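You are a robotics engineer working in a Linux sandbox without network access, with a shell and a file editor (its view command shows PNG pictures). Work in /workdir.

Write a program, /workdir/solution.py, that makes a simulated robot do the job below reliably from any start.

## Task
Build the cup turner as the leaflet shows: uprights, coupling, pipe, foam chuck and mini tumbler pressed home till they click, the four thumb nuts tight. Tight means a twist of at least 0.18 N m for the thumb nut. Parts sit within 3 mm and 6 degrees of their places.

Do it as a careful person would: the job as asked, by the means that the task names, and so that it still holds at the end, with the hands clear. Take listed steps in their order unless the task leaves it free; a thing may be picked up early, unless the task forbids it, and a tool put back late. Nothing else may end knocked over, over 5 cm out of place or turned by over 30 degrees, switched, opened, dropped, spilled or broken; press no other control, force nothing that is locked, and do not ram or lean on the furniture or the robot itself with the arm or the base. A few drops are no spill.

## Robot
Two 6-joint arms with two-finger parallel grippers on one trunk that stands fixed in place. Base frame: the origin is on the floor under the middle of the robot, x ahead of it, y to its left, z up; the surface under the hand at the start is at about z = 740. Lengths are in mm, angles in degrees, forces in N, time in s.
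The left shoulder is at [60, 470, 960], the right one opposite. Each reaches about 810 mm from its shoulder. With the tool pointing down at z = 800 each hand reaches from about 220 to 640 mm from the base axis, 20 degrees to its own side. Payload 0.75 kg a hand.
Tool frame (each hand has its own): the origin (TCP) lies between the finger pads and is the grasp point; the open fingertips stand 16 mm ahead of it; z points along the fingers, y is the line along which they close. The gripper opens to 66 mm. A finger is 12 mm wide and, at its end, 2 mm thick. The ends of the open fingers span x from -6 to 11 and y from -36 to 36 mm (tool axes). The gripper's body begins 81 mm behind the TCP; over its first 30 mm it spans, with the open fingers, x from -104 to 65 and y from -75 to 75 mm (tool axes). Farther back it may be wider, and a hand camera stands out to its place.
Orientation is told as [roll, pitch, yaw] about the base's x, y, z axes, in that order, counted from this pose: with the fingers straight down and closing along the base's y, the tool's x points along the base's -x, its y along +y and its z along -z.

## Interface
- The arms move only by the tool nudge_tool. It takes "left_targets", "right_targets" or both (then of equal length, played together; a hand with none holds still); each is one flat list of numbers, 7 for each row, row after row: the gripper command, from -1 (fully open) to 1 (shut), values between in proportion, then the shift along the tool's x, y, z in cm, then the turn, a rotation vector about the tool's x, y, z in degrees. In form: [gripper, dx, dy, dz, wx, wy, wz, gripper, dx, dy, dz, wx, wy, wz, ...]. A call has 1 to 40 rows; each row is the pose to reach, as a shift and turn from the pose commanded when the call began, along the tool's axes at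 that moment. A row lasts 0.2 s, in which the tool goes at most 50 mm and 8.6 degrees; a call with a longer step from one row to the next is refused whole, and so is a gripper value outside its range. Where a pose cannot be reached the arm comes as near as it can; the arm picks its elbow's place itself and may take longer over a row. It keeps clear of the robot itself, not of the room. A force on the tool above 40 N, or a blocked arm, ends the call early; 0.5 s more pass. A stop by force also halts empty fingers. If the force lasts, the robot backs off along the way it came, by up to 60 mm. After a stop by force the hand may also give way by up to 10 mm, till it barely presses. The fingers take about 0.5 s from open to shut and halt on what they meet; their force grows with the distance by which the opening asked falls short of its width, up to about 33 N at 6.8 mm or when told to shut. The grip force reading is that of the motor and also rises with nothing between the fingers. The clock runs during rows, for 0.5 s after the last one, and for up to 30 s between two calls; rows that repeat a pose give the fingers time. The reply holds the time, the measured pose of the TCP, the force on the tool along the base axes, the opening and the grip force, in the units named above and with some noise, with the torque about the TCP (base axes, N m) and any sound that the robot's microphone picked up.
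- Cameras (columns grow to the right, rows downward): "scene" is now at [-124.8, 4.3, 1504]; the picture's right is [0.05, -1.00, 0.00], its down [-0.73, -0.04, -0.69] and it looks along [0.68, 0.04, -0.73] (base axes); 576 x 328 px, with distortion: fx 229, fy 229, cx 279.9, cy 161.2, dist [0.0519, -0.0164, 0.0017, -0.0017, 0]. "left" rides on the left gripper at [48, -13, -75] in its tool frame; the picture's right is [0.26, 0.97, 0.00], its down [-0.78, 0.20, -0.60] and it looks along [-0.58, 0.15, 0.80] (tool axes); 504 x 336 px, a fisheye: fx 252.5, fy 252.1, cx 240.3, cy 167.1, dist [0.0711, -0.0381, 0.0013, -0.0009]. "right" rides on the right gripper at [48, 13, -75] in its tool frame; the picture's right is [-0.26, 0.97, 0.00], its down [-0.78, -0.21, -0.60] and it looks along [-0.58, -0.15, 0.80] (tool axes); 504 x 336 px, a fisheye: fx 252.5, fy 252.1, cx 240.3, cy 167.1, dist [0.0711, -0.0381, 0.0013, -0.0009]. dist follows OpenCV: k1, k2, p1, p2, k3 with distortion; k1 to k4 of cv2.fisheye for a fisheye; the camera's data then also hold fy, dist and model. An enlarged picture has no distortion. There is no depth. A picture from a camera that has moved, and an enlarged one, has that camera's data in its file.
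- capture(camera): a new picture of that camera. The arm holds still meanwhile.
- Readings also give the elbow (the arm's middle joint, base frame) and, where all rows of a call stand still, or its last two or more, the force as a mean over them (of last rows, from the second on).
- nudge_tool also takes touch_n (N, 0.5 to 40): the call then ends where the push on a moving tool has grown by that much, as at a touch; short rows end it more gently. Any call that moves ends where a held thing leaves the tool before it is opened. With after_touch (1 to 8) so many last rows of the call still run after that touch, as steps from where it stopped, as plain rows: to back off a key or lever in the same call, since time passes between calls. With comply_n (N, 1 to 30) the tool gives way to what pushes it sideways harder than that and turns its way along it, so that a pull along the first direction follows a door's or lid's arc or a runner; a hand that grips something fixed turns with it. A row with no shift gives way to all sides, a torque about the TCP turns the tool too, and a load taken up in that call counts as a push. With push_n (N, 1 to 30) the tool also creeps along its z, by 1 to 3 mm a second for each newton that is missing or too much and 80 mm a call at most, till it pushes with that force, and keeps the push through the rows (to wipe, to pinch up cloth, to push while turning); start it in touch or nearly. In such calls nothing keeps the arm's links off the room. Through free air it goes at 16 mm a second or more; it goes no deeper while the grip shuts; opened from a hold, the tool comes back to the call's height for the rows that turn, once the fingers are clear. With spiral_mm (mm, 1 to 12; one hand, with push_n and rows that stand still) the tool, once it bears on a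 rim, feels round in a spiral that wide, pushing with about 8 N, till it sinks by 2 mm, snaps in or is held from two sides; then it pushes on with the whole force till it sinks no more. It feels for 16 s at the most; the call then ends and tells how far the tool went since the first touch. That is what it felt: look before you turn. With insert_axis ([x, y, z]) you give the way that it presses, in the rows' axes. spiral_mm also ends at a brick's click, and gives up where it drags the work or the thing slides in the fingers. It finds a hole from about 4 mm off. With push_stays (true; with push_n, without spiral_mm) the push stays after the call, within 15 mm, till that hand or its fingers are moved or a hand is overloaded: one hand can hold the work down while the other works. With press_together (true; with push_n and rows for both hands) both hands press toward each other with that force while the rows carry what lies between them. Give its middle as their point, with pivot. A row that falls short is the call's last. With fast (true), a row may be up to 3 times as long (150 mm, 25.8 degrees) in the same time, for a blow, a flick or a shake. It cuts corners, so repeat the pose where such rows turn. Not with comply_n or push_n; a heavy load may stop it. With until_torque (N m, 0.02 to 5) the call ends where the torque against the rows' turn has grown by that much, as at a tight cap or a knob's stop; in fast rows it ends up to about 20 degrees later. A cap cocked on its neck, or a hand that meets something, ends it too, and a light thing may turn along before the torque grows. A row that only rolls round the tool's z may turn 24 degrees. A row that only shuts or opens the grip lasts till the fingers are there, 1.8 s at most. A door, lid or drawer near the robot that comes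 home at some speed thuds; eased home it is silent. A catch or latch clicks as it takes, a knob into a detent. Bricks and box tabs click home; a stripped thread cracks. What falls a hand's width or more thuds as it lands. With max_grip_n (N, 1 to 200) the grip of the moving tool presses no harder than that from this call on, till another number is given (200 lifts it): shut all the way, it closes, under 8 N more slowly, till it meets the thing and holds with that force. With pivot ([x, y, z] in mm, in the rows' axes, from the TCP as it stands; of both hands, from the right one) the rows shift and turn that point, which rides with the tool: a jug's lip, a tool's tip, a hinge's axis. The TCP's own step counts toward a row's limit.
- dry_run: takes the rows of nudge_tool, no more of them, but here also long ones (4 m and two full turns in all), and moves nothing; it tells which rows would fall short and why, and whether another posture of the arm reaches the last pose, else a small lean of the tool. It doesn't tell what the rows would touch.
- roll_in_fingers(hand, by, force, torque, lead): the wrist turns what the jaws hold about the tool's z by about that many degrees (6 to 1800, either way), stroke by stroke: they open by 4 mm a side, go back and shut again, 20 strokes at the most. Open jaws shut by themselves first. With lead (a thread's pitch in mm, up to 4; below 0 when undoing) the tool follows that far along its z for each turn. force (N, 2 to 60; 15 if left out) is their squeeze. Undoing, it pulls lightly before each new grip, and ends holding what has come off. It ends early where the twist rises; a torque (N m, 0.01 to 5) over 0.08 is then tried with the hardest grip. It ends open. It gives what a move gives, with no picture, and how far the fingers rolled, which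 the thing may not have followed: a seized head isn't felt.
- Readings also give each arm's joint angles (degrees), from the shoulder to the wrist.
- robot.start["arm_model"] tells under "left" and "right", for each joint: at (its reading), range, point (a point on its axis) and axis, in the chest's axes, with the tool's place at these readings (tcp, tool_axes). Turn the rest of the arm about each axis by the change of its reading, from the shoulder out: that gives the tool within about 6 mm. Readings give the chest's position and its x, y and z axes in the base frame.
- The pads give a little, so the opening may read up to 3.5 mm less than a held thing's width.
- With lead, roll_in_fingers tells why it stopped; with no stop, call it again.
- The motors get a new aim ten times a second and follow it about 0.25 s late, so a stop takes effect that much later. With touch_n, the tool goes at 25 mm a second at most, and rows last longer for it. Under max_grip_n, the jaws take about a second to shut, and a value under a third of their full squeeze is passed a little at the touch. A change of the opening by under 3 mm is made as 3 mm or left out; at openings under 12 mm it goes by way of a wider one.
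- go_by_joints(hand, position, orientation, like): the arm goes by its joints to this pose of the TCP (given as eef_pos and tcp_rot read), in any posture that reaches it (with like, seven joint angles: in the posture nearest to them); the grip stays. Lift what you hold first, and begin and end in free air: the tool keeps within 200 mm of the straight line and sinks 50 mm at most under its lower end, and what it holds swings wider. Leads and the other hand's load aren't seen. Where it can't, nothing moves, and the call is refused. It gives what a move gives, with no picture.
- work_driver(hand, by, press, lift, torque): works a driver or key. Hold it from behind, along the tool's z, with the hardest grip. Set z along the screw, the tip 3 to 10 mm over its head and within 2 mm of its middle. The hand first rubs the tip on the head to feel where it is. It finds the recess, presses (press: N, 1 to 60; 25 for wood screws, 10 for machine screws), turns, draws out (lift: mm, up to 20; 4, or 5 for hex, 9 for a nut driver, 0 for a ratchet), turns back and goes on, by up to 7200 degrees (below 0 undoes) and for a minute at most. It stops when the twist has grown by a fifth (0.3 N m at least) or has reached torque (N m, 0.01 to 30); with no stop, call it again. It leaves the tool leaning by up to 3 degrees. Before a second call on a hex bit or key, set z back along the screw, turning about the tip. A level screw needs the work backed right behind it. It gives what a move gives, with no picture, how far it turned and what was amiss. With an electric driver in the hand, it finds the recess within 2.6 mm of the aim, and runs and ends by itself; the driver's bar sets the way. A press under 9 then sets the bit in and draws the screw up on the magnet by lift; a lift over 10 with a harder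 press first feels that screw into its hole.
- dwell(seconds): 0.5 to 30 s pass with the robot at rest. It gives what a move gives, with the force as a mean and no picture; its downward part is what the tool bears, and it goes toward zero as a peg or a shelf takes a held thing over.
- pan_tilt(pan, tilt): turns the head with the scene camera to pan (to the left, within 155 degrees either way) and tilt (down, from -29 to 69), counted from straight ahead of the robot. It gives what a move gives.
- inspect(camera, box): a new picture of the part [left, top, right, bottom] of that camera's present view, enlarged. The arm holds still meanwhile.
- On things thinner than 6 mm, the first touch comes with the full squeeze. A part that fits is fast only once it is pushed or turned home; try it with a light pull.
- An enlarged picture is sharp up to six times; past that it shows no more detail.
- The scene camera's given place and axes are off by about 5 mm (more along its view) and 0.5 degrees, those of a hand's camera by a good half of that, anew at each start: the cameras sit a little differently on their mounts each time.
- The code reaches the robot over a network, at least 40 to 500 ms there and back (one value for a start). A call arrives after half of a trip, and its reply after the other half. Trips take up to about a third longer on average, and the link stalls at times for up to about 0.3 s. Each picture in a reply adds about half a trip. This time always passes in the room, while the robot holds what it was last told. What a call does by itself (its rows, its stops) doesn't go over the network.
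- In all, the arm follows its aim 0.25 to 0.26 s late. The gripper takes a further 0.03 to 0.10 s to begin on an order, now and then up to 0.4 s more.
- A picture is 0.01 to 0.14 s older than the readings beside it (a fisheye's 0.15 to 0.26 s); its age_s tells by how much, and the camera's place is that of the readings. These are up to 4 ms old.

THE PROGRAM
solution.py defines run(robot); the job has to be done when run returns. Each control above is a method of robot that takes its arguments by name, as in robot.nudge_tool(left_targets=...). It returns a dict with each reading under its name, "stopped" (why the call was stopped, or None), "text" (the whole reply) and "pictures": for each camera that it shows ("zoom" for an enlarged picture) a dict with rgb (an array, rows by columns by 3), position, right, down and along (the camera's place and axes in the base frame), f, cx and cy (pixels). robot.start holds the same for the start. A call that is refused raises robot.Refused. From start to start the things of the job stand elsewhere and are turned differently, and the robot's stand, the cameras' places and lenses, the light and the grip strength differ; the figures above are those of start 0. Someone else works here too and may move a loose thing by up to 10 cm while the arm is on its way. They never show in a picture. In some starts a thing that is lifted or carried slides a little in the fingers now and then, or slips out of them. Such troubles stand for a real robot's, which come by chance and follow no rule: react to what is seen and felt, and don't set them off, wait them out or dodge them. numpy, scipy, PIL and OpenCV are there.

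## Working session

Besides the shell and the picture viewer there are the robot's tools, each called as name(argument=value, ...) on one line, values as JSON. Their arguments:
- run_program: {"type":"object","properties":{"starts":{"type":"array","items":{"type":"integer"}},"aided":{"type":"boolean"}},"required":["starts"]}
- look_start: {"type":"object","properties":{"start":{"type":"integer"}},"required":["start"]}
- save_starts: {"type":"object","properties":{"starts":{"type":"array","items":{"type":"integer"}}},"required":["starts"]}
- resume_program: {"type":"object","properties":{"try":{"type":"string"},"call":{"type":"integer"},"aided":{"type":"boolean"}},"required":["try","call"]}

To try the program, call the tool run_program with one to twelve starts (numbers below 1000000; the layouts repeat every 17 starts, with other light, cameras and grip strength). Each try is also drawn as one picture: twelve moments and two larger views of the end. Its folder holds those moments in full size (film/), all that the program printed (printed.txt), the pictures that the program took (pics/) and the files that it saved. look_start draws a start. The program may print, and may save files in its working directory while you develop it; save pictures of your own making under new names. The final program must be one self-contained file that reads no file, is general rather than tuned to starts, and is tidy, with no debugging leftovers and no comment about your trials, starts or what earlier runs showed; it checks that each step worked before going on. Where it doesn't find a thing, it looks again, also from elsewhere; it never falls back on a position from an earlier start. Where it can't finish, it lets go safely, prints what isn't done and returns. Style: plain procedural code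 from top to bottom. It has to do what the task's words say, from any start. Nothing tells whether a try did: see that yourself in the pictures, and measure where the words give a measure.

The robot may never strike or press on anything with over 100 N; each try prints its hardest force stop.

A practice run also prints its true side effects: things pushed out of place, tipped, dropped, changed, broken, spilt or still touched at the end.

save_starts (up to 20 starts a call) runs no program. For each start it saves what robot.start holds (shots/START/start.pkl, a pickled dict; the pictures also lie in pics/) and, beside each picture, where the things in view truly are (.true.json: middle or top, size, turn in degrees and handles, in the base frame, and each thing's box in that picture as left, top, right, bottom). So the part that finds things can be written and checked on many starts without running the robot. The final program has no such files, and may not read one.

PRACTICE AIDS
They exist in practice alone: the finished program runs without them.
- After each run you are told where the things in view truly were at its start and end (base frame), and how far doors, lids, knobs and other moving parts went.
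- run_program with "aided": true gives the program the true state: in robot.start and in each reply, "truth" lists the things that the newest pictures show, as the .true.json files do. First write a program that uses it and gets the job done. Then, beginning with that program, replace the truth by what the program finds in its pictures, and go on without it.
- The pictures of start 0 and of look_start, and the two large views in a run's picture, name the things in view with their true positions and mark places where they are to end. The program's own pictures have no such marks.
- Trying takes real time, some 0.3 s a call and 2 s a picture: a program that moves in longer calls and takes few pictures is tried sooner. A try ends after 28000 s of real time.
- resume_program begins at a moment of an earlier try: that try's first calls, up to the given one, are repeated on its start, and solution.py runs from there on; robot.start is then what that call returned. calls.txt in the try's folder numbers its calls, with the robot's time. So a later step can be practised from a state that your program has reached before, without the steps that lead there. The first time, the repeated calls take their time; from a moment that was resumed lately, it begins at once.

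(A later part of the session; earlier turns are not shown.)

```bash
cd /workdir; cat src/g_look.py src/h_survey.py
```

```text
# ---------------------------------------------------------------- finding things

# Colours against the table's: log red / green, log blue / green and log brightness, as middle and spread.
WOOD, PLAIN = ((0.28, -0.23, -0.2), (0.13, 0.13, 0.5)), (0.11, 0.06)
COLOURS = {
    "leaflet": ((*PLAIN, 0.3), (0.06, 0.06, 0.15)), "base": ((0.2, -0.14, 0.1), (0.08, 0.11, 0.3)),
    "left tray": ((0.09, 0.1, -0.55), (0.05, 0.05, 0.22)), "right tray": ((0.09, 0.1, -0.55), (0.05, 0.05, 0.22)),
    "motor upright": WOOD, "pipe upright": WOOD, "motor clamp": WOOD, "pipe clamp": WOOD,
    "cord peg": ((0.33, 0.03, -0.75), (0.14, 0.09, 0.35)), "drip pan": ((-0.26, 0.55, -0.4), (0.17, 0.2, 0.5)),
    "motor": ((0.09, 0.01, -0.4), (0.05, 0.06, 0.45)), "washer": ((*PLAIN, 0.1), (0.05, 0.05, 0.3)),
    "thumb nut": ((0.85, 0.08, -0.4), (0.33, 0.16, 0.5)), "coupling": ((0.33, -0.35, -0.55), (0.13, 0.22, 0.4)),
    "pipe": ((*PLAIN, 0.2), (0.05, 0.05, 0.25)), "foam chuck": ((-0.22, -0.68, -0.3), (0.17, 0.25, 0.5)),
    "tumbler": ((0.5, 0.31, -0.1), (0.26, 0.16, 0.45)), "table": ((0, 0, -0.1), (0.05, 0.06, 0.4)),
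}


NO_FIT = dict(score=0.0, surprise=0.0)


def shades(rgb):
    level = np.log(rgb + 8)
    return np.stack([level[..., 0] - level[..., 1], level[..., 2] - level[..., 1], level.mean(-1)], -1)


def likeness(view, kind):
    """How much each pixel has the colour of a kind of thing."""
    middle, spread = COLOURS[kind]
    return np.exp(-0.5 * norm((shades(view["rgb"]) - world["table shade"][view["name"]] - middle) / spread) ** 3 / 1.7).astype(np.float32)


def snap(camera, points):
    """A view of the part of a camera's picture that holds the points."""
    lens = world["lenses"][camera]
    eye = world["scene"] if camera == "scene" else tool_pose(camera) @ arms[camera]["mount"]
    local = apply(inverse(eye), points)
    angle = np.radians(np.minimum(angle_between(local, Z), 60))[:, None]
    pixels = unit(local[:, :2]) * lens["f"] * (np.tan(angle) if camera == "scene" else angle * (1 + 0.05 * angle ** 2))
    size = np.array(lens["rgb"].shape[1::-1])
    low, high = (np.clip(corner + [lens["cx"], lens["cy"]], 0, size) for corner in (pixels.min(0), pixels.max(0)))
    shape = size / size[1] if camera == "scene" else np.ones(2)
    half = shape * np.clip(((high - low) / shape).max() / 2 + 3, size[1] / 11, size[1] / 2)
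    centre = np.clip((low + high) / 2, half, size - half)
    reply = listen(world["robot"].inspect(camera=camera, box=[int(v) for v in np.r_[centre - half, centre + half]]))
    return dict(prepare(reply["pictures"]["zoom"], eye), name=camera)


def around(point, radius):
    return point + radius * np.r_[np.eye(3), -np.eye(3)]


def outline_of(model, T, slack):
    return np.vstack([around(point, slack) for point in apply(T, model["corners"])])


def aimed_at(view, *targets):
    """The view with what may stand between the camera and its targets: the grippers and the other things."""
    covers = []
    for hand in HANDS:
        if hand == view["name"] or in_view(view, PALM, tool_pose(hand)) or in_view(view, FINGERS[0], tool_pose(hand)):
            covers += [(fingers(arms[hand]["opening"]), tool_pose(hand), 0.8)] + [(PALM, tool_pose(hand), 3)] * (hand != view["name"])
    for thing in world["things"]:
        if thing["pose"] is not None and not any(thing is target for target in targets) and in_view(view, MODELS[thing["kind"]], thing["pose"]):
            covers.append((MODELS[thing["kind"]], thing["pose"], -0.9))
    return dict(view, covers=covers)


def in_view(view, model, T):
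    pixels = project(view, apply(T, model["corners"]))
    return np.all(pixels.max(0) > 0) and np.all(pixels.min(0) < view["size"])


def shade_around(view, thing):
    """The table's shades in a ring round a thing."""
    ring = apply(thing["pose"], np.c_[arc((0, 0), 1, 0, 357, 120) * (MODELS[thing["kind"]]["high"][:2] * 1.2 + 30), np.zeros(120)])
    for model, place, _ in aimed_at(view)["covers"]:
        ring = ring[~hidden_by(model, place, ring, view["camera"][:3, 3], 2)]
    pixels = project(view, ring)
    column, row = pixels[in_picture(view, pixels)].astype(int).T
    return shades(view["rgb"][row, column])


def silhouette(view, model, T):
    mask = np.zeros(view["size"][::-1], np.uint8)
    pixels = np.clip(project(view, apply(T, model["hull"])), -3000, 3000)
    return cv2.fillConvexPoly(mask, cv2.convexHull(np.round(pixels).astype(np.int32)), 1)


def fit_near(views, model, T, doubt):
    """The best fit of a model that is within its doubt of pose T."""
    reach, middle, starts = 2.5 * np.sqrt(np.linalg.eigvalsh(doubt[:3, :3])[-1]), apply(T, model["middle"]), [T]
    for view in views:
        steps = np.random.default_rng(0).multivariate_normal(np.zeros(6), doubt, 12)
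        sight = middle - view["camera"][:3, 3]
        steps[:, :3] = np.outer(steps[:, :3] @ unit(sight), unit(sight))
        change = (np.radians(norm(steps[:, 3:])) + norm(steps[:, :3]) / norm(sight)).mean() * model["radius"] * view["f"] / norm(sight)
        tries = [T, *moved(T, middle, np.stack([steps, -steps])[:, :int(change / 1.5)].reshape(-1, 6))] if change > 3 else [T]
        hits = [hit for guess in tries for hit in best_shifts(view, model, guess, reach, blur=2.5)]
        starts += [start for _, start in sorted(hits, key=lambda hit: -hit[0])[:4 // len(views)]]
    best = max((refine(views, model, T, doubt, start) for start in starts), key=merit)
    return max(best, refine(views, model, T, doubt, best["pose"], (6, 5, 4, 3, 2, 1.3, 1, 1)), key=merit)


def merit(fit):
    return fit["score"] - 0.004 * fit["surprise"] + 0.4 * fit.get("overlap", 0)


def mounted():
    return [thing for thing in world["things"] if "on base" in thing]


def model_of(thing):
    """A thing's model; that of the base takes in all that is on it."""
    if thing["kind"] != "base":
        return MODELS[thing["kind"]]
    return group([(MODELS["base"], np.eye(4))] + [(MODELS[part["kind"]], part["on base"]) for part in mounted()])


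def put(thing, T):
    """Notes where a thing is, or with None that this is not known."""
    thing["pose"] = T
    for part in mounted() if thing["kind"] == "base" else []:
        part["pose"] = None if T is None else T @ part["on base"]


def rest_orientations(kind, step, rests):
    """The ways a kind of thing can lie, at headings some degrees apart."""
    found = []
    for up in rests:
        turns = SYMMETRY.get(kind, 1) if up[:2] == (0, 0) else 1
        headings = np.arange(-30, 31, step) if kind == "leaflet" else np.arange(0, 360 / turns, step) if turns < ROUND else [0]
        found += [turn(Z, a) @ aligning(np.array(up, float), Z) for a in headings]
    return found


def let_down(kind, T, way):
    """Pose T, slid along a way till the thing lies on top of the build, or on the base, a tray or the table."""
    model = MODELS[kind]
    supports = [thing for thing in standing_things() if kind not in ("base", "leaflet", *TRAYS)]
    foot = np.r_[apply(T, model["middle"])[:2], apply(T, model["hull"])[:, 2].min()]
    offsets = np.outer(world["table"] + np.arange(150, -0.1, -0.5) - foot[2], way / way[2])
    build = [thing for thing in supports if "on base" in thing]
    met = offsets[gaps(foot + offsets, 0, build, 2, False) < 0]
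    if len(met) and gaps(apply(T, SKINS[kind]) + met[0] + 1.5 * Z, 0, build, 2, False).min() > 0:
        return shift(met[0]) @ T
    grounds = [thing for thing in supports if thing["kind"] in ("base", *TRAYS)]
    touching = gaps(apply(T, SKINS[kind]) + offsets[-61:, None], 0, grounds, 2, False).min(1) < 0.1
    return shift(offsets[touching.argmax() - 61 if touching.any() else -1]) @ T


def with_colour(fit, view, model, tint):
    """A fit, also judged by how well its outline parts the tinted pixels from the rest."""
    inside = silhouette(view, model, fit["pose"])
    rim = cv2.dilate(inside, np.ones((2 * int(0.1 * np.sqrt(inside.sum())) + 3,) * 2)) - inside
    within, without = ((tint * mask).sum() / (mask.sum() + 1) for mask in (inside, rim))
    return dict(fit, score=fit["score"] * min(1, 0.5 + 1.5 * within), overlap=within - without)


def search(view, thing, spot, reach, *fits):
    """The best fit of a thing lying in any way near a spot, or of the fits given. The best is also tried end for end."""
    kind, model, view, tint = thing["kind"], model_of(thing), aimed_at(view, thing), unexplained(view, thing)
    per_mm = view["f"] / apply(inverse(view["camera"]), spot)[2]
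    tinted = dict(view, edges=view["edges"] * cv2.dilate(tint, np.ones((7, 7)))[..., None], blurred={}, covers=())
    step, blur = np.clip(600 / model["radius"], 5, 15), max(2, round(0.035 * model["radius"] * per_mm))
    hits, fits = [], [with_colour(fit, view, model, tint) for fit in fits]
    for R in rest_orientations(kind, step, RESTS[kind] + LEANS.get(kind, [])):
        T = let_down(kind, shift(spot) @ R @ shift(-MODELS[kind]["middle"]), unit(spot - view["camera"][:3, 3]))
        hits += best_shifts(tinted, model, T, reach, 1, blur)
    tilt = np.clip(400 / model["radius"] - 2, 0.3, 12)
    starts = [T for _, T in sorted(hits, key=lambda hit: -hit[0])[:12]]
    for _ in range(2):
        for T in starts:
            T = let_down(kind, T, unit(apply(T, MODELS[kind]["middle"]) - view["camera"][:3, 3]))
            fit = refine([view], model, T, doubt_of((8, 8, 3), (tilt, tilt, step)), None, (7, 5, 4, 3, 2, 1.5, 1, 1))
            fits.append(with_colour(fit, view, model, tint))
        starts = [turn(Z, 180, apply(fit["pose"], MODELS[kind]["middle"])) @ fit["pose"] for fit in sorted(fits, key=merit)[-1:]]
    return max(fits, key=merit, default=NO_FIT)


def unexplained(view, thing):
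    """Which pixels have a thing's colour and belong to nothing else of a like colour."""
    tint = likeness(view, thing["kind"])
    for known in standing_things(thing):
        (ours, our_spread), (theirs, their_spread) = COLOURS[thing["kind"]], COLOURS[known["kind"]]
        alike = norm(np.subtract(ours, theirs) / np.add(our_spread, their_spread)) < 1.5
        if known["kind"] not in TRAYS and (alike or "on base" not in known):
            mask = cv2.dilate(silhouette(view, MODELS[known["kind"]], known["pose"]), np.ones((3, 3)))
            tint[mask > 0] *= 0.5 if known["kind"] == "base" and thing["kind"] not in TRAYS else 0
    return tint


def table_views():
    return [snap("scene", np.array([(x, y + s * 270, world["table"]) for x in (world["front"] + 20, world["front"] + 560) for s in SIDES])) for y in (440, 0, -440)]


def colour_spots(views, thing):
    """Places on the table where a thing's colour gathers, the likeliest first."""
    model, cell = MODELS[thing["kind"]], 3.0
    grid = np.stack(np.meshgrid(np.arange(world["front"], 1150 if thing["kind"] == "leaflet" else world["front"] + 520, cell), np.arange(-1300, 0, cell) + world["wall"],
                                [world["table"] + (model["middle"][2] if len(RESTS[thing["kind"]]) == 1 else 15)], indexing="ij"), -1)[:, :, 0]
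    tint = np.zeros(grid.shape[:2], np.float32)
    for view in views:
        pixels = project(view, grid)
        tint = np.maximum(tint, sample(unexplained(view, thing), pixels) * in_picture(view, pixels))
    width = 0.4 * model["radius"] / cell
    tint = cv2.GaussianBlur(tint, (0, 0), width) - 0.7 * cv2.GaussianBlur(tint, (0, 0), 3 * width)
    peaks = (tint >= cv2.dilate(tint, np.ones((2 * int(width) + 7,) * 2))) & (tint > 0.25 * tint.max())
    return grid[peaks][np.argsort(-tint[peaks])]


def misses_near(thing, point):
    """How often a thing was not there when a hand came for it near a point."""
    return sum(norm((point - miss)[:2]) < 25 for miss in thing["misses"])


def best_find(thing, views):
    """The best fit of a thing at the spots of some views that have its colour."""
    radius, best = MODELS[thing["kind"]]["radius"], NO_FIT
    for spot in colour_spots(views, thing)[:6]:
        fit = search(snap(views[0]["name"], around(spot, radius + 30)), thing, spot, 0.4 * radius + 15)
        if fit["score"]:
            fit["surprise"] += 40 * (misses_near(thing, apply(fit["pose"], MODELS[thing["kind"]]["middle"])) // 2)
        best = max(best, fit, key=merit)
        if merit(best) > 0.7:
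            break
    return best


def hand_views(point):
    """Views from the free hands: of a point, and then of the rest of the table."""
    for place in [point, *([world["front"] + 170, y, world["table"]] for y in (130, -130, 400, -400))]:
        hand = HANDS[int(place[1] < 0)]
        T, q = viewpoints(hand, place, 330, 50)
        if len(T) and not arms[hand]["held"]:
            travel(hand, T[np.argmin(angle_between((T @ arms[hand]["mount"])[:, :3, 2], -Z) + np.abs(q - joints(hand)).max(1) / 10)], 40)
            yield snap(hand, around(place, 300))
            park(hand)


def find(thing, views, also=()):
    """Looks over the whole table for a thing; as long as it is in doubt, also in further views."""
    last = thing["pose"]
    put(thing, None)
    best = best_find(thing, views)
    for view in also if merit(best) < 0.5 else ():
        best = max(best, best_find(thing, [view]), key=merit)
        if merit(best) > 0.55:
            break
    if best["score"] < 0.3:
        put(thing, last)
        raise Lost(f"the {thing['kind']} was not found", thing)
    put(thing, best["pose"])
    thing.update(doubt=best["doubt"] + doubt_of((3, 3, 2), 1), sure=False, lost=False)


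# ---------------------------------------------------------------- survey and calibration

def new_thing(kind, place=None):
    world["things"].append(dict(kind=kind, pose=place, doubt=doubt_of(8, 3), sure=True, lost=False, misses=[]))
    return world["things"][-1]


def the(kind):
    return next(thing for thing in world["things"] if thing["kind"] == kind)


def wake(robot):
    """Takes over the robot's data and draws both hands back."""
    pictures = robot.start["pictures"]
    world.update(robot=robot, lenses=pictures, table=740.0, front=200.0, wall=700.0, things=[], clicks=0, pops=0)
    world["table shade"] = {}
    for hand in HANDS:
        arms[hand] = dict(offsets=np.zeros(6), friction=np.array([0.14, 0.24, 0.42, 0.15, 0.2, 0.2]), grip=-1.0, held=None, gripped=56,
                          mount=inverse(read_pose(robot.start, hand)) @ camera_pose(pictures[hand]))
    take_readings(robot.start)
    for hand in HANDS:
        forget_aim(hand)
    for hand in HANDS:
        park(hand)
    take_readings(robot.pan_tilt(pan=0, tilt=50))
    world["scene"] = camera_pose(robot.capture(camera="scene")["pictures"]["scene"])


def survey_table():
    """Finds the table's colour and edges, the leaflet, the base and the trays."""
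    views = table_views()
    shade = shades(views[1]["rgb"]).reshape(-1, 3)
    world["table shade"] = dict(scene=np.median(shade[shade[:, 0] < np.percentile(shade[:, 0], 35)], 0))
    grid = np.stack(np.meshgrid(np.arange(150, 600, 2.0), np.arange(-200, 200, 4.0), [world["table"]], indexing="ij"), -1)[:, :, 0]
    pixels = project(views[1], grid)
    bare = (sample(likeness(views[1], "table"), pixels) * in_picture(views[1], pixels)).mean(1)
    world["front"] = grid[np.argmax(cv2.blur(bare, (1, 9)) > 0.5 * bare.max()), 0, 0]
    find(new_thing("base"), views)
    find(new_thing("leaflet"), [snap("scene", around(np.array([800, 100, world["table"] + 100]), 450))])
    trays = [new_thing(kind) for kind in TRAYS]
    for tray, view in zip(trays, views[::2]):
        find(tray, [view])
        if heading(tray["pose"]) > 0:
            tray["pose"] = tray["pose"] @ turn(Z, 180)
    world["wall"] = middle_of(trays[0])[1] + 340


LANDMARKS = ("base", *TRAYS)
SPREADS = np.r_[([0.8] * 3 + [2.5] * 3 + [2.5] * 3 + [0.3] * 3) * 2, [6] * 3, [0.5] * 3, [20, 20, 5] * 3, 1]


def adopt(x, given):
    """Takes x as the errors in what was given: joint readings, cameras' places, landmarks' places and the table's height."""
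    for k, hand in enumerate(HANDS):
        arms[hand].update(offsets=x[12 * k:12 * k + 6], mount=given[hand] @ from_vector(x[12 * k + 6:12 * k + 12]))
    world.update(scene=given["scene"] @ from_vector(x[24:30]), table=given["table"] + x[-1])
    for kind, step in zip(LANDMARKS, x[30:39].reshape(3, 3)):
        the(kind)["pose"] = shift(*(given[kind][:2, 3] + step[:2]), world["table"]) @ turn(Z, heading(given[kind]) + step[2])


def expected_pose(sighting):
    """Where the calibration puts what was sighted, in the frame of its view."""
    camera = sighting["view"]["name"]
    tool = None if camera == "scene" else arm_poses(camera, sighting["read"] + arms[camera]["offsets"])[0]
    eye = world["scene"] if camera == "scene" else tool @ arms[camera]["mount"]
    return sighting["view"]["camera"] @ inverse(eye) @ (tool if sighting["kind"] == "fingers" else the(sighting["kind"])["pose"])


def measure(sighting, doubt):
    expected = expected_pose(sighting)
    fit = fit_near([sighting["view"]], sighting["model"], expected, doubt)
    floor = doubt_of(0.1, 0.1) if sighting["kind"] == "fingers" else doubt_of(0.4, 0.12 if sighting["kind"] == "base" else 0.3)
    evidence = np.linalg.inv(fit["doubt"] + floor) * np.clip((fit["score"] - 0.3) / 0.4, 0.001, 1) ** 3
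    sighting.update(pose=fit["pose"], score=fit["score"], weight=np.linalg.cholesky(evidence).T)


def adjust(x, given, sightings):
    """The errors that explain the sightings best; sightings that disagree with the rest count less."""
    def misfits(x):
        adopt(x, given)
        return np.array([s["weight"] @ step_between(s["pose"], expected_pose(s), s["model"]["middle"]) for s in sightings])

    miss = misfits(x)
    rates = np.stack([misfits(x + 0.01 * nudge) - miss for nudge in np.diag(SPREADS)], -1).reshape(-1, len(x)) / 0.01
    for tolerance in (300, 100, 30, 15, 8, 5, 4, 4):
        weight = np.repeat(1 / (1 + (norm(miss) / tolerance) ** 2), 6)
        x = x - SPREADS * np.linalg.solve(rates.T @ (rates * weight[:, None]) + np.eye(len(x)), rates.T @ (weight * miss.ravel()) + x / SPREADS)
        miss = misfits(x)
    return x


def calibrate():
    """Looks at the fingers, the base and the trays from postures that differ as much as possible, and solves for the errors."""
    given = dict(scene=world["scene"], table=world["table"], **{hand: arms[hand]["mount"] for hand in HANDS},
                 **{kind: the(kind)["pose"] for kind in LANDMARKS})
    models = {kind: group([(MODELS[part], T) for part, T in [(kind, np.eye(4)), *TRAYS.get(kind, ())] if part != "thumb nut"]) for kind in LANDMARKS}
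    x, sightings = np.zeros(len(SPREADS)), []
    for kind in LANDMARKS:
        view = snap("scene", outline_of(models[kind], the(kind)["pose"], 10))
        sightings.append(dict(view=view, kind=kind, model=models[kind]))
        measure(sightings[-1], doubt_of(8, 2))
    for hand in HANDS:
        postures, bare = [joints(hand)], []
        for kind, away in (("base", 330), ("base", 280), ("base", 330), ("base", 280), (hand + " tray", 380)):
            T, q = viewpoints(hand, middle_of(the(kind)), away, 70)
            novelty = norm((q[:, None] - postures) * [1, 1, 1, 1, 1, 0.3]).min(1) - 0.12 * np.abs(q - joints(hand)).max(1)
            travel(hand, T[np.argmax(novelty - 1e3 * (T[:, 2, 3] < world["table"] + 190))], 60)
            postures.append(joints(hand))
            view = snap(hand, around(apply(tool_pose(hand) @ arms[hand]["mount"], 100 * Z), 80))
            sightings += [dict(view=view, read=arms[hand]["read"], kind="fingers", model=fingers(arms[hand]["opening"])),
                          dict(view=aimed_at(view, the(kind)), read=arms[hand]["read"], kind=kind, model=models[kind])]
            measure(sightings[-2], doubt_of(4, 0.4))
            measure(sightings[-1], doubt_of(18, 3.5) if len(postures) < 4 else doubt_of(9, 1.5))
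            x = adjust(x, given, sightings)
            bare.append(shade_around(view, the(kind)))
        world["table shade"][hand] = np.median(np.vstack(bare), 0)
        park(hand)
    for sighting in sightings:
        if sighting["kind"] != "fingers":
            measure(sighting, doubt_of(4, 1))
    adjust(x, given, sightings)
    for kind in LANDMARKS:
        the(kind)["doubt"] = doubt_of((1, 1, 0.3), (0.1, 0.1, 0.3))


def survey_parts():
    """Checks each part's place on its tray, and looks over the table for those that are not there."""
    for tray, stock in TRAYS.items():
        parts = [new_thing(kind, the(tray)["pose"] @ place) for kind, place in stock]
        view = snap("scene", np.vstack([apply(part["pose"], MODELS[part["kind"]]["corners"]) for part in parts + [the(tray)]]))
        for part in parts:
            model = MODELS[part["kind"]]
            fit = fit_near([aimed_at(view, part)], model, part["pose"], doubt_of((2, 2, 0.5), (0.5, 0.5, 2)))
            tint = likeness(view, part["kind"])[silhouette(view, model, fit["pose"]) > 0].mean()
            part.update(pose=fit["pose"], doubt=fit["doubt"] + doubt_of((2, 2, 0.3), (0.5, 0.5, 1)), sure=part["kind"] != "thumb nut",
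                        lost=fit["score"] + 0.3 * min(tint, 0.5) < (0.23 if part["kind"] == "coupling" else 0.42))
    find_lost()


def check_tray(tray):
    """Looks whether a tray has moved; what lies on it has moved along."""
    model, before = MODELS[tray["kind"]], tray["pose"]
    view = aimed_at(snap("scene", outline_of(model, before, 20)), tray)
    fit = fit_near([view], model, before, doubt_of((6, 6, 0.3), (0.1, 0.1, 2)))
    if fit["score"] < 0.3:
        fit = search(view, tray, middle_of(tray), 110, fit)
    after = min(level(fit["pose"]) @ symmetries(tray["kind"]), key=lambda T: abs(wrapped(heading(T) - heading(before))))
    if fit["score"] > 0.3 and norm(step_between(before, after, np.zeros(3)) * [1, 1, 0, 0, 0, 2]) > 4:
        for thing in standing_things(*mounted()):
            if np.all(np.abs(apply(inverse(before), middle_of(thing))[:2]) < model["high"][:2]):
                thing["pose"] = after @ inverse(before) @ thing["pose"]


def find_lost():
    """Looks for the things that are lost, the largest first. Those that aren't found stay lost."""
    lost = sorted((thing for thing in world["things"] if thing["lost"]), key=lambda thing: -MODELS[thing["kind"]]["radius"])
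    views = table_views() if lost else []
    for thing in lost:
        thing.pop("way out", None)
        with contextlib.suppress(Lost):
            find(thing, views, hand_views(middle_of(thing)))
        for hand in HANDS:
            park(hand)
```

```bash
cd /workdir; cat src/i_grips.py src/j_handle.py
```

```text
# ---------------------------------------------------------------- choosing grips

STANDOFF = 45.0
LEEWAY = 0.6 + 0.25 * GRIPPER[:, 3]


def grips_at(point, closing, width, depth, best, spread=180, firm=True, cost=0.0, pad=FINGER_X):
    """Grips that close along an axis at a point, with the fingertips some depth past it. They come from the best
    direction or up to spread degrees beside it; only firm ones will do for fitting the part."""
    grips = []
    for angle, side in itertools.product(range(-min(spread, 165), spread + 1, 15), SIDES):
        ahead = spin(closing, angle) @ best
        R = np.c_[np.cross(side * closing, ahead), side * closing, ahead]
        grips.append(dict(tool=pose(R, point - R @ [pad, 0, FINGER_TIP - depth]), width=width, firm=firm, cost=cost + abs(angle) / 60))
    return grips


def clamp_grips(half, height, beside):
    return (grips_at((0, 0, height - 5), X, 2 * half, 3, -Z, 60)
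            + grips_at((0, beside, height / 2), X, 2 * half, 4, -Z, firm=False)
            + [grip for y in (beside, 42) for grip in grips_at((0, y, height / 2), Z, height, 4, -Y, 135, False)])


def upright_grips(half):
    return (grips_at((0, 0, 57), X, 2 * half, 3, -Z, 45) + grips_at((0, 28, 39), X, 2 * half, 4, -Y, firm=False)
            + grips_at((0, STUD_Y, AXIS_HEIGHT + 16), Y, 6, 5, -Z, 90, False, 1))


def rod_grips(radius, places, depth, spread=45, **options):
    """Grips across a round part. Those from which the hand's camera faces its open end are better."""
    return [dict(grip, cost=grip["cost"] + 0.3 * k + 3 * (grip["tool"][2, 0] < 0))
            for k, z in enumerate(places) for grip in grips_at((0, 0, z), Y, 2 * radius, depth, X, spread, **options)]


GRIPS = {
    "base": [grip for x, s, (beside, deep) in itertools.product((PIPE_X, MOTOR_X), SIDES, ((0, 11), (-4, 7), (4, 7)))
             for grip in grips_at((x + beside, s * 47.7, BASE_TOP - deep), Y, 34.6, 0, -Z, 45, cost=abs(x) / 4.5 + abs(beside) / 2)]
            + grips_at((-150.7, 0, BASE_TOP - 10), X, 18.6, 2, -Z, 45, cost=28),
    "cord peg": grips_at((0, 0, 60), Y, 8, 8, -Z, 90) + grips_at((0, 0, 50), Y, 8, 2.5, X, 15, False, 1),
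    "drip pan": grips_at((0, 0, 11), Y, 56, 2, -Z, 45) + grips_at((0, 0, 8), Y, 56, 2, Z, 45, False)
                + grips_at((42, 0, 9), Y, 56, 2, -X, 90, False),
    "motor upright": upright_grips(16),
    "pipe upright": upright_grips(10),
    "motor": grips_at((-14, 0, 11), Z, 22, 5, X, 45) + rod_grips(25, [11], 6, 180, firm=False),
    "motor clamp": clamp_grips(16, 36, 34),
    "pipe clamp": clamp_grips(10, 22, 24),
    "washer": grips_at((0, 0, 1.5), Y, 16.4, 3.5, -Z, 15) + grips_at((0, 0, 1.5), Y, 16.4, 0.3, -Z, 0, cost=2),
    "thumb nut": grips_at((0, 0, 12), Y, 27, 5, -Z, 0, pad=0) + grips_at((0, 0, 12), Y, 27, 3, -Z, firm=False)
                 + grips_at((0, 0, 12), X, 31, 3, -Z, firm=False, cost=1) + grips_at((0, 0, 2), X, 16, 2.2, Z, 60, False, 1),
    "coupling": rod_grips(9, [12], 5) + rod_grips(7.5, [28], 3.5) + rod_grips(9, [12], 3, 180, firm=False),
    "pipe": rod_grips(13.3, [10], 6) + rod_grips(10.7, [122, 140, 100, 45, 174], 6, firm=False),
    "foam chuck": rod_grips(22, [22], 7) + rod_grips(22, [20], 5, 180, firm=False),
    "tumbler": rod_grips(27, [56, 41], 7) + rod_grips(27, [63, 19], 5, 180, firm=False),
}


# Where along a part two hands can meet to hand it over.
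DIVIDES = {"cord peg": (35, 25), "pipe": (92, 66), "thumb nut": (5.6,)}


def symmetries(kind):
    count = SYMMETRY.get(kind, 1)
    turns = turn(Z, np.arange(count) * 360 / count)
    return np.r_[turns, turns @ turn(X, 180, MODELS[kind]["middle"])] if kind in ("cord peg", "washer") else turns


def open_width(grip):
    return min(grip["width"] + 14, 66)


def fits_part(kind, grip):
    """Whether the open gripper can come to a grip without meeting the part itself."""
    centres = apply(grip["tool"] @ shift(np.outer([0, 10, 20, 35], -Z)), gripper_points(open_width(grip)))
    return (distance(MODELS[kind], centres) - GRIPPER[:, 3] > 0.5 * LEEWAY).all()


GRIPS = {kind: [grip for grip in grips if fits_part(kind, grip)] for kind, grips in GRIPS.items()}


def tool_costs(hand, tools, openings, way_out, things, divide=None):
    """How awkward it is for a hand to come to each tool pose and leave by a way, or the reverse; infinite where it can't.
    Where two hands meet, each keeps to its side of y = divide."""
    costs = np.zeros(len(tools)) if divide is not None else (angle_between(tools[:, :3, 2], -Z) / 40) ** 2
    room, leeway = np.full(len(tools), 20.0), np.full(len(tools), 4.0)
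    checks = [(0, 0), (STANDOFF, 0), (0, 1), (10, 0), (25, 0), (0, 0.01), (0, 0.25), (0, 0.6)]
    k = np.arange(len(tools))
    for back, out in checks:
        if len(k):
            room[k] = np.minimum(room[k], joint_room(joints_for(hand, shift(out * way_out) @ tools[k] @ shift(0, 0, -back))))
            k = k[room[k] > 0]
    for back, out in checks:
        points = GRIPPER[:, :3] + GRIPPER[:, 4:] * Y * (openings[k, None, None] - 10 * bool(out))
        centres = apply(shift(out * way_out) @ tools[k] @ shift(0, 0, -back), points)
        gap = gaps(centres, GRIPPER[:, 3], things, 20)
        if divide is not None:
            gap = np.minimum(gap, np.sign(SHOULDERS[hand][1]) * (centres[..., 1] - divide) - GRIPPER[:, 3])
        leeway[k] = np.minimum(leeway[k], (gap / LEEWAY).min(1, initial=4))
        k = k[leeway[k] > 0.9]
    costs[k] += 4 / leeway[k] - 1 + 12 / (room[k] + 3)
    return np.where(np.isin(np.arange(len(tools)), k), costs, np.inf)


def grip_costs(hand, thing, grips, place):
    """For each grip, the least cost of it with the thing at a place, and the tool's pose for that."""
    tools = place["pose"] @ symmetries(thing["kind"]) @ np.array([grip["tool"] for grip in grips])[:, None]
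    openings = np.repeat([open_width(grip) for grip in grips], tools.shape[1])
    flat = tools.reshape(-1, 4, 4)
    costs = tool_costs(hand, flat, openings, place["way out"], standing_things(thing), place.get("divide"))
    costs = (costs + np.abs(joints_for(hand, flat) - joints(hand)).max(1) / 300).reshape(tools.shape[:2])
    return costs.min(1) + [grip["cost"] / 2 for grip in grips], tools[np.arange(len(grips)), costs.argmin(1)]


def free_spots(thing):
    """Level places on the table or the base with room for a thing: for both hands, for each, and some more of each sort."""
    base, size = the("base"), np.sort(MODELS[thing["kind"]]["high"] - MODELS[thing["kind"]]["low"])[-1] / 2
    grid = np.array(list(itertools.product(np.arange(world["front"] + size + 20, 700, 12), np.arange(-500, 600, 12), [world["table"]])))
    if size < 20:
        grid = np.r_[grid, apply(base["pose"], list(itertools.product(range(-100, 150, 8), (-53, 53), [BASE_TOP])))]
    things = standing_things(thing)
    ring = np.c_[arc((0, 0), size + 2, 0, 330, 12), np.full(12, 7.5)]
    grid = grid[gaps(grid[:, None] + np.r_[ring, ring * [0.5, 0.5, 1]], 0, things, 10).min(1) > 3]
    heights = np.array([30, 60, 100, 140.0])
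    room = gaps(grid[:, None] + heights[:, None] * Z, 0.5 * heights + 5, things, 20).min(1)
    reaches = np.array([norm((grid - SHOULDERS[hand])[:, :2]) for hand in HANDS]).T
    spots = []
    for limits in ((550, 570), (430, 2000), (2000, 430), (540, 660), (680, 540)) * 3 * bool(len(grid)):
        crowding = np.sum([norm(grid - spot) < 30 for spot in spots], 0)
        spots.append(grid[np.argmin(np.maximum(reaches - limits, 0).max(1) - np.minimum(0.5 * room, 4 * room) + 1e3 * crowding + 0.02 * reaches.sum(1))])
    return spots


def stopovers(thing):
    """Places where a thing can change grips, in lots of rising effort: in the air between the hands, or set down."""
    kind, model = thing["kind"], MODELS[thing["kind"]]
    if kind in DIVIDES and (kind != "thumb nut" or thing["pose"][2, 2] < 0.9):
        yield [{"pose": shift(world["front"] + inward, 0, world["table"] + 200) @ turn(X, a) @ shift(0, 0, -z), "way out": 10 * Z,
                "divide": 0, "cost": 3 - inward / 30} for inward in (90, 40, -10) for a in (90, -90) for z in DIVIDES[kind]]
    spots = free_spots(thing)
    for rests, some in ((RESTS[kind][:1], spots[:5]), (RESTS[kind][1:], spots[:3]), (RESTS[kind][:1], spots[5:])):
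        lot = []
        for spot, R in itertools.product(some, rest_orientations(kind, 30, rests)):
            low = apply(R, model["hull"] - model["middle"])[:, 2].min()
            lot.append(dict(pose=shift(spot - low * Z) @ R @ shift(-model["middle"]), cost=1, **{"way out": 25 * Z}))
        yield lot


def lying_place(thing):
    return thing.get("stopover") or {"pose": thing["pose"], "way out": thing.get("way out", 25 * Z)}


def easiest_grip(thing):
    """The hand, the grip and the tool's pose with which a thing is best taken where it lies, or None."""
    grips = GRIPS[thing["kind"]]
    costs, tools = zip(*[grip_costs(hand, thing, grips, lying_place(thing)) for hand in HANDS])
    h, g = np.unravel_index(np.argmin(costs), np.shape(costs))
    return (HANDS[h], grips[g], tools[h][g]) if np.isfinite(costs[h][g]) else None


def plan(thing, seat):
    """The next leg of the best way to bring a thing to its seat: a hand, its grip, and the place and tool pose
    at which that hand takes the thing or, if it holds it already, to which it brings it."""
    holder = next((hand for hand in HANDS if arms[hand]["held"] is thing), None)
    grips = GRIPS[thing["kind"]] + ([dict(thing["grip"], tool=inverse(thing["in hand"]))] if holder else [])
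    unfit = np.where([grip["firm"] for grip in grips], 0, np.inf)
    here, places, costs, tools = lying_place(thing), [], [], []
    for lot in itertools.chain([[here, seat]], stopovers(thing)):
        for place in lot:
            options = [grip_costs(hand, thing, grips, place) for hand in HANDS]
            places.append(place), costs.append([option[0] for option in options]), tools.append([option[1] for option in options])
        reach = np.array(costs)
        bring = np.full(reach.shape, np.inf)
        bring[1] = reach[1] + unfit
        for _ in range(4):
            take = (reach + bring.min(0))[..., :len(GRIPS[thing["kind"]])]
            for k, place in enumerate(places[2:], 2):
                onward = take[k].min(1)
                bring[k] = reach[k] + 6 + place["cost"] + (onward[::-1, None] if "divide" in place else onward.min())
        if holder and "divide" not in here:
            h = HANDS.index(holder)
            k = bring[:, h, -1].argmin()
            if np.isfinite(bring[k, h, -1]):
                return holder, grips[-1], places[k], tools[k][h][-1]
        else:
            take[0, [hand == holder for hand in HANDS]] = np.inf
            h, g = np.unravel_index(take[0].argmin(), take[0].shape)
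            if np.isfinite(take[0, h, g]):
                return HANDS[h], grips[g], here, tools[0][h][g]
    raise OutOfReach(f"no grip on the {thing['kind']} leads to its place")


# ---------------------------------------------------------------- handling things

SOFT_GRIPS = {"foam chuck": 36.0}       # the opening to ask for, where the full squeeze would flatten a thing


def level(T):
    return shift(*T[:2, 3], world["table"]) @ turn(Z, heading(T))


def missed(thing, how="is not where it was"):
    thing["misses"].append(middle_of(thing))
    return Lost(f"the {thing['kind']} {how}", thing)


def fit_base(view, doubt=2.0):
    """The pose of the base, with all that is on it, as a view shows it. Where it was found again, a poorer fit will do."""
    base, fits = the("base"), []
    for spread in (doubt, 4 * doubt):
        fits.append(fit_near([aimed_at(view, base, *mounted())], model_of(base), level(base["pose"]),
                             doubt_of((spread, spread, 1.5), (0.4, 0.4, spread / 2.5))))
        if fits[-1]["score"] > 0.42:
            break
    best = fits[-1] if merit(fits[-1]) > merit(fits[0]) + 0.06 else fits[0]
    if best["score"] < (0.25 if misses_near(base, middle_of(base)) or best["surprise"] < 4 and best is fits[0] else 0.4):
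        raise missed(base)
    return best["pose"]


def look_at(hand, thing):
    """Tells from the hand's camera how a loose thing lies."""
    model, middle = MODELS[thing["kind"]], middle_of(thing)
    if thing["kind"] == "base":
        put(thing, fit_base(snap(hand, around(apply(tool_pose(hand), (STANDOFF + 25) * Z), 100)), 3))
        return
    view = snap(hand, outline_of(model, thing["pose"], 12))
    fit = fit_near([aimed_at(view, thing)], model, thing["pose"], thing["doubt"] + doubt_of((2.5, 2.5, 1.0), 1))
    if "stopover" not in thing and (fit["score"] < 0.45 or not thing["sure"]):
        fit = search(view, thing, middle, 15, dict(fit, surprise=fit["surprise"] - 12 * thing["sure"]))
    if fit["score"] < (0.24 if misses_near(thing, middle) or "stopover" in thing else 0.33):
        raise missed(thing)
    thing.update(pose=fit["pose"], doubt=fit["doubt"], sure=True)


def fit_held(hand, views):
    """Tells how the held thing sits in the fingers. It is taken to have slid only if that explains the views much better."""
    thing, tool = arms[hand]["held"], tool_pose(hand)
    pinch = np.cross(middle_of(thing) - apply(tool, [FINGER_X, 0, FINGER_TIP - 4]), tool[:3, 1])
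    swing = np.r_[-np.radians(pinch), tool[:3, 1]]
    best = dict(score=0.2)
    for slip, gain, enough in ((1, 0, 1), (4, 0.1, 0.6), (9, 0.15, 0.4)):
        if best["score"] < enough:
            doubt = doubt_of((1.2 * slip, 0.3, 1.2 * slip), (0.8, 0.3, 0.8), tool) + np.outer(swing, swing) * (2 * slip) ** 2
            fit = fit_near([aimed_at(view, thing) for view in views], MODELS[thing["kind"]], thing["pose"], doubt)
            best = fit if fit["score"] > best["score"] + gain else best
    if "pose" in best:
        thing.update({"pose": best["pose"], "in hand": inverse(tool) @ best["pose"]})


def holds(hand, kind, grip):
    """Whether the shut fingers stand as far apart as the grip should keep them."""
    return grip["width"] / 2 < arms[hand]["opening"] < grip["width"] + 4 and arms[hand]["squeeze"] > 1.2


def check_hold(hand):
    thing = arms[hand]["held"]
    if not holds(hand, thing["kind"], thing["grip"]):
        arms[hand]["held"] = None
        thing.pop("stopover", None)
        raise Lost(f"the {thing['kind']} slipped out", thing)


def let_go(hand):
    """Opens the fingers a little and draws them back."""
    width, arms[hand]["held"] = arms[hand]["gripped"], None
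    set_opening(hand, min(width + 10, 66))
    glide(hand, tool_pose(hand) @ shift(0, 0, -STANDOFF), 80)


def take(hand, thing, grip, tool, way_out):
    """Looks at a thing from just before a grip and takes it. Where it lies other than thought, it is only looked at."""
    G = inverse(thing["pose"]) @ tool
    arms[hand]["grip"] = 1 - open_width(grip) / 33
    travel(hand, tool @ shift(0, 0, -STANDOFF))
    look_at(hand, thing)
    tools = thing["pose"] @ symmetries(thing["kind"]) @ G
    steps = np.array([step_between(tool, T, np.zeros(3)) for T in tools])
    best = np.argmin(norm(steps))
    if norm(steps[best, :3]) > 12 or norm(steps[best, 3:]) > 14:
        return
    tool = tools[best]
    try:
        settle(hand, tool @ shift(0, 0, -18), TIP, tool[:3, 2], 1.5, 3)
        glide(hand, tool, 50)
        settle(hand, tool, TIP, tool[:3, 2], 1.0, 1.0)
    except Setback as setback:
        raise missed(thing, f"was not reached, as {setback}") from setback
    miss = to_vector(inverse(tool_pose(hand)) @ tool)
    set_opening(hand, SOFT_GRIPS.get(thing["kind"], 0))
    if not holds(hand, thing["kind"], grip):
        set_opening(hand, open_width(grip))
        glide(hand, tool @ shift(0, 0, -STANDOFF))
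        raise missed(thing, "was missed by the fingers")
    thing.update({"grip": grip, "in hand": from_vector(miss * [1, 0, 1, 0, 1, 0]) @ inverse(tool) @ thing["pose"]})
    arms[hand].update(held=thing, gripped=grip["width"])
    thing.pop("seat", None)
    if thing.pop("stopover", None):
        let_go(other(hand))
    elif way_out.any():
        glide(hand, shift(way_out) @ tool_pose(hand), 50)
        check_hold(hand)
    thing.pop("way out", None)


def set_down(hand, place, tool):
    """Brings the held thing to a stopover: holds it out for the other hand, or stands it on the ground."""
    thing = arms[hand]["held"]
    goal = tool @ thing["in hand"]
    travel(hand, shift(place["way out"]) @ tool)
    check_hold(hand)
    fit_held(hand, [snap(hand, outline_of(MODELS[thing["kind"]], thing["pose"], 6))])
    if "divide" in place:
        thing.update(stopover=dict(place, pose=thing["pose"]), doubt=doubt_of(2, 1))
        return
    tool = goal @ inverse(thing["in hand"])
    settle(hand, shift(4 * Z) @ tool, apply(thing["in hand"], MODELS[thing["kind"]]["middle"]), Z, 1.5, 1.2)
    glide(hand, shift(-Z) @ tool, 20, False)
    let_go(hand)
    thing.update(doubt=doubt_of((1.5, 1.5, 0.5), 3))


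def put_away(hand):
    """Sets down what a hand holds, wherever there is room for it."""
    thing = arms[hand]["held"]
    for place in itertools.chain.from_iterable(stopovers(thing)) if thing else ():
        (cost,), (tool,) = grip_costs(hand, thing, [dict(thing["grip"], tool=inverse(thing["in hand"]))], place)
        if np.isfinite(cost) and "divide" not in place:
            thing.pop("stopover", None)
            set_down(hand, place, tool)
            return


def in_the_way(thing):
    """The loose part that keeps the hands from a thing, if there is one."""
    if any(arm["held"] for arm in arms.values()) or easiest_grip(thing):
        return None
    for part in standing_things(thing, the("base"), *mounted()):
        if part["kind"] in GRIPS and easiest_grip(part):
            place, part["pose"] = part["pose"], None
            freed, part["pose"] = easiest_grip(thing), place
            if freed:
                return part
    return None


def set_aside(part):
    hand, grip, tool = easiest_grip(part)
    make_room(hand)
    take(hand, part, grip, tool, 25 * Z)
    put_away(hand)


def bring(thing, seat):
    """Gets a thing into a hand with a grip that fits its seat; gives the hand and its pose at the seat."""
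    for _ in range(14):
        if part := in_the_way(thing):
            set_aside(part)
            continue
        hand, grip, place, tool = plan(thing, seat)
        if "stopover" not in thing:
            make_room(hand)
        if place is seat:
            return hand, tool
        if arms[hand]["held"] is thing:
            set_down(hand, place, tool)
        else:
            take(hand, thing, grip, tool, place["way out"])
    raise Setback(f"the {thing['kind']} could not be brought to its place")


def make_room(hand):
    if not arms[other(hand)]["held"]:
        park(other(hand))
```

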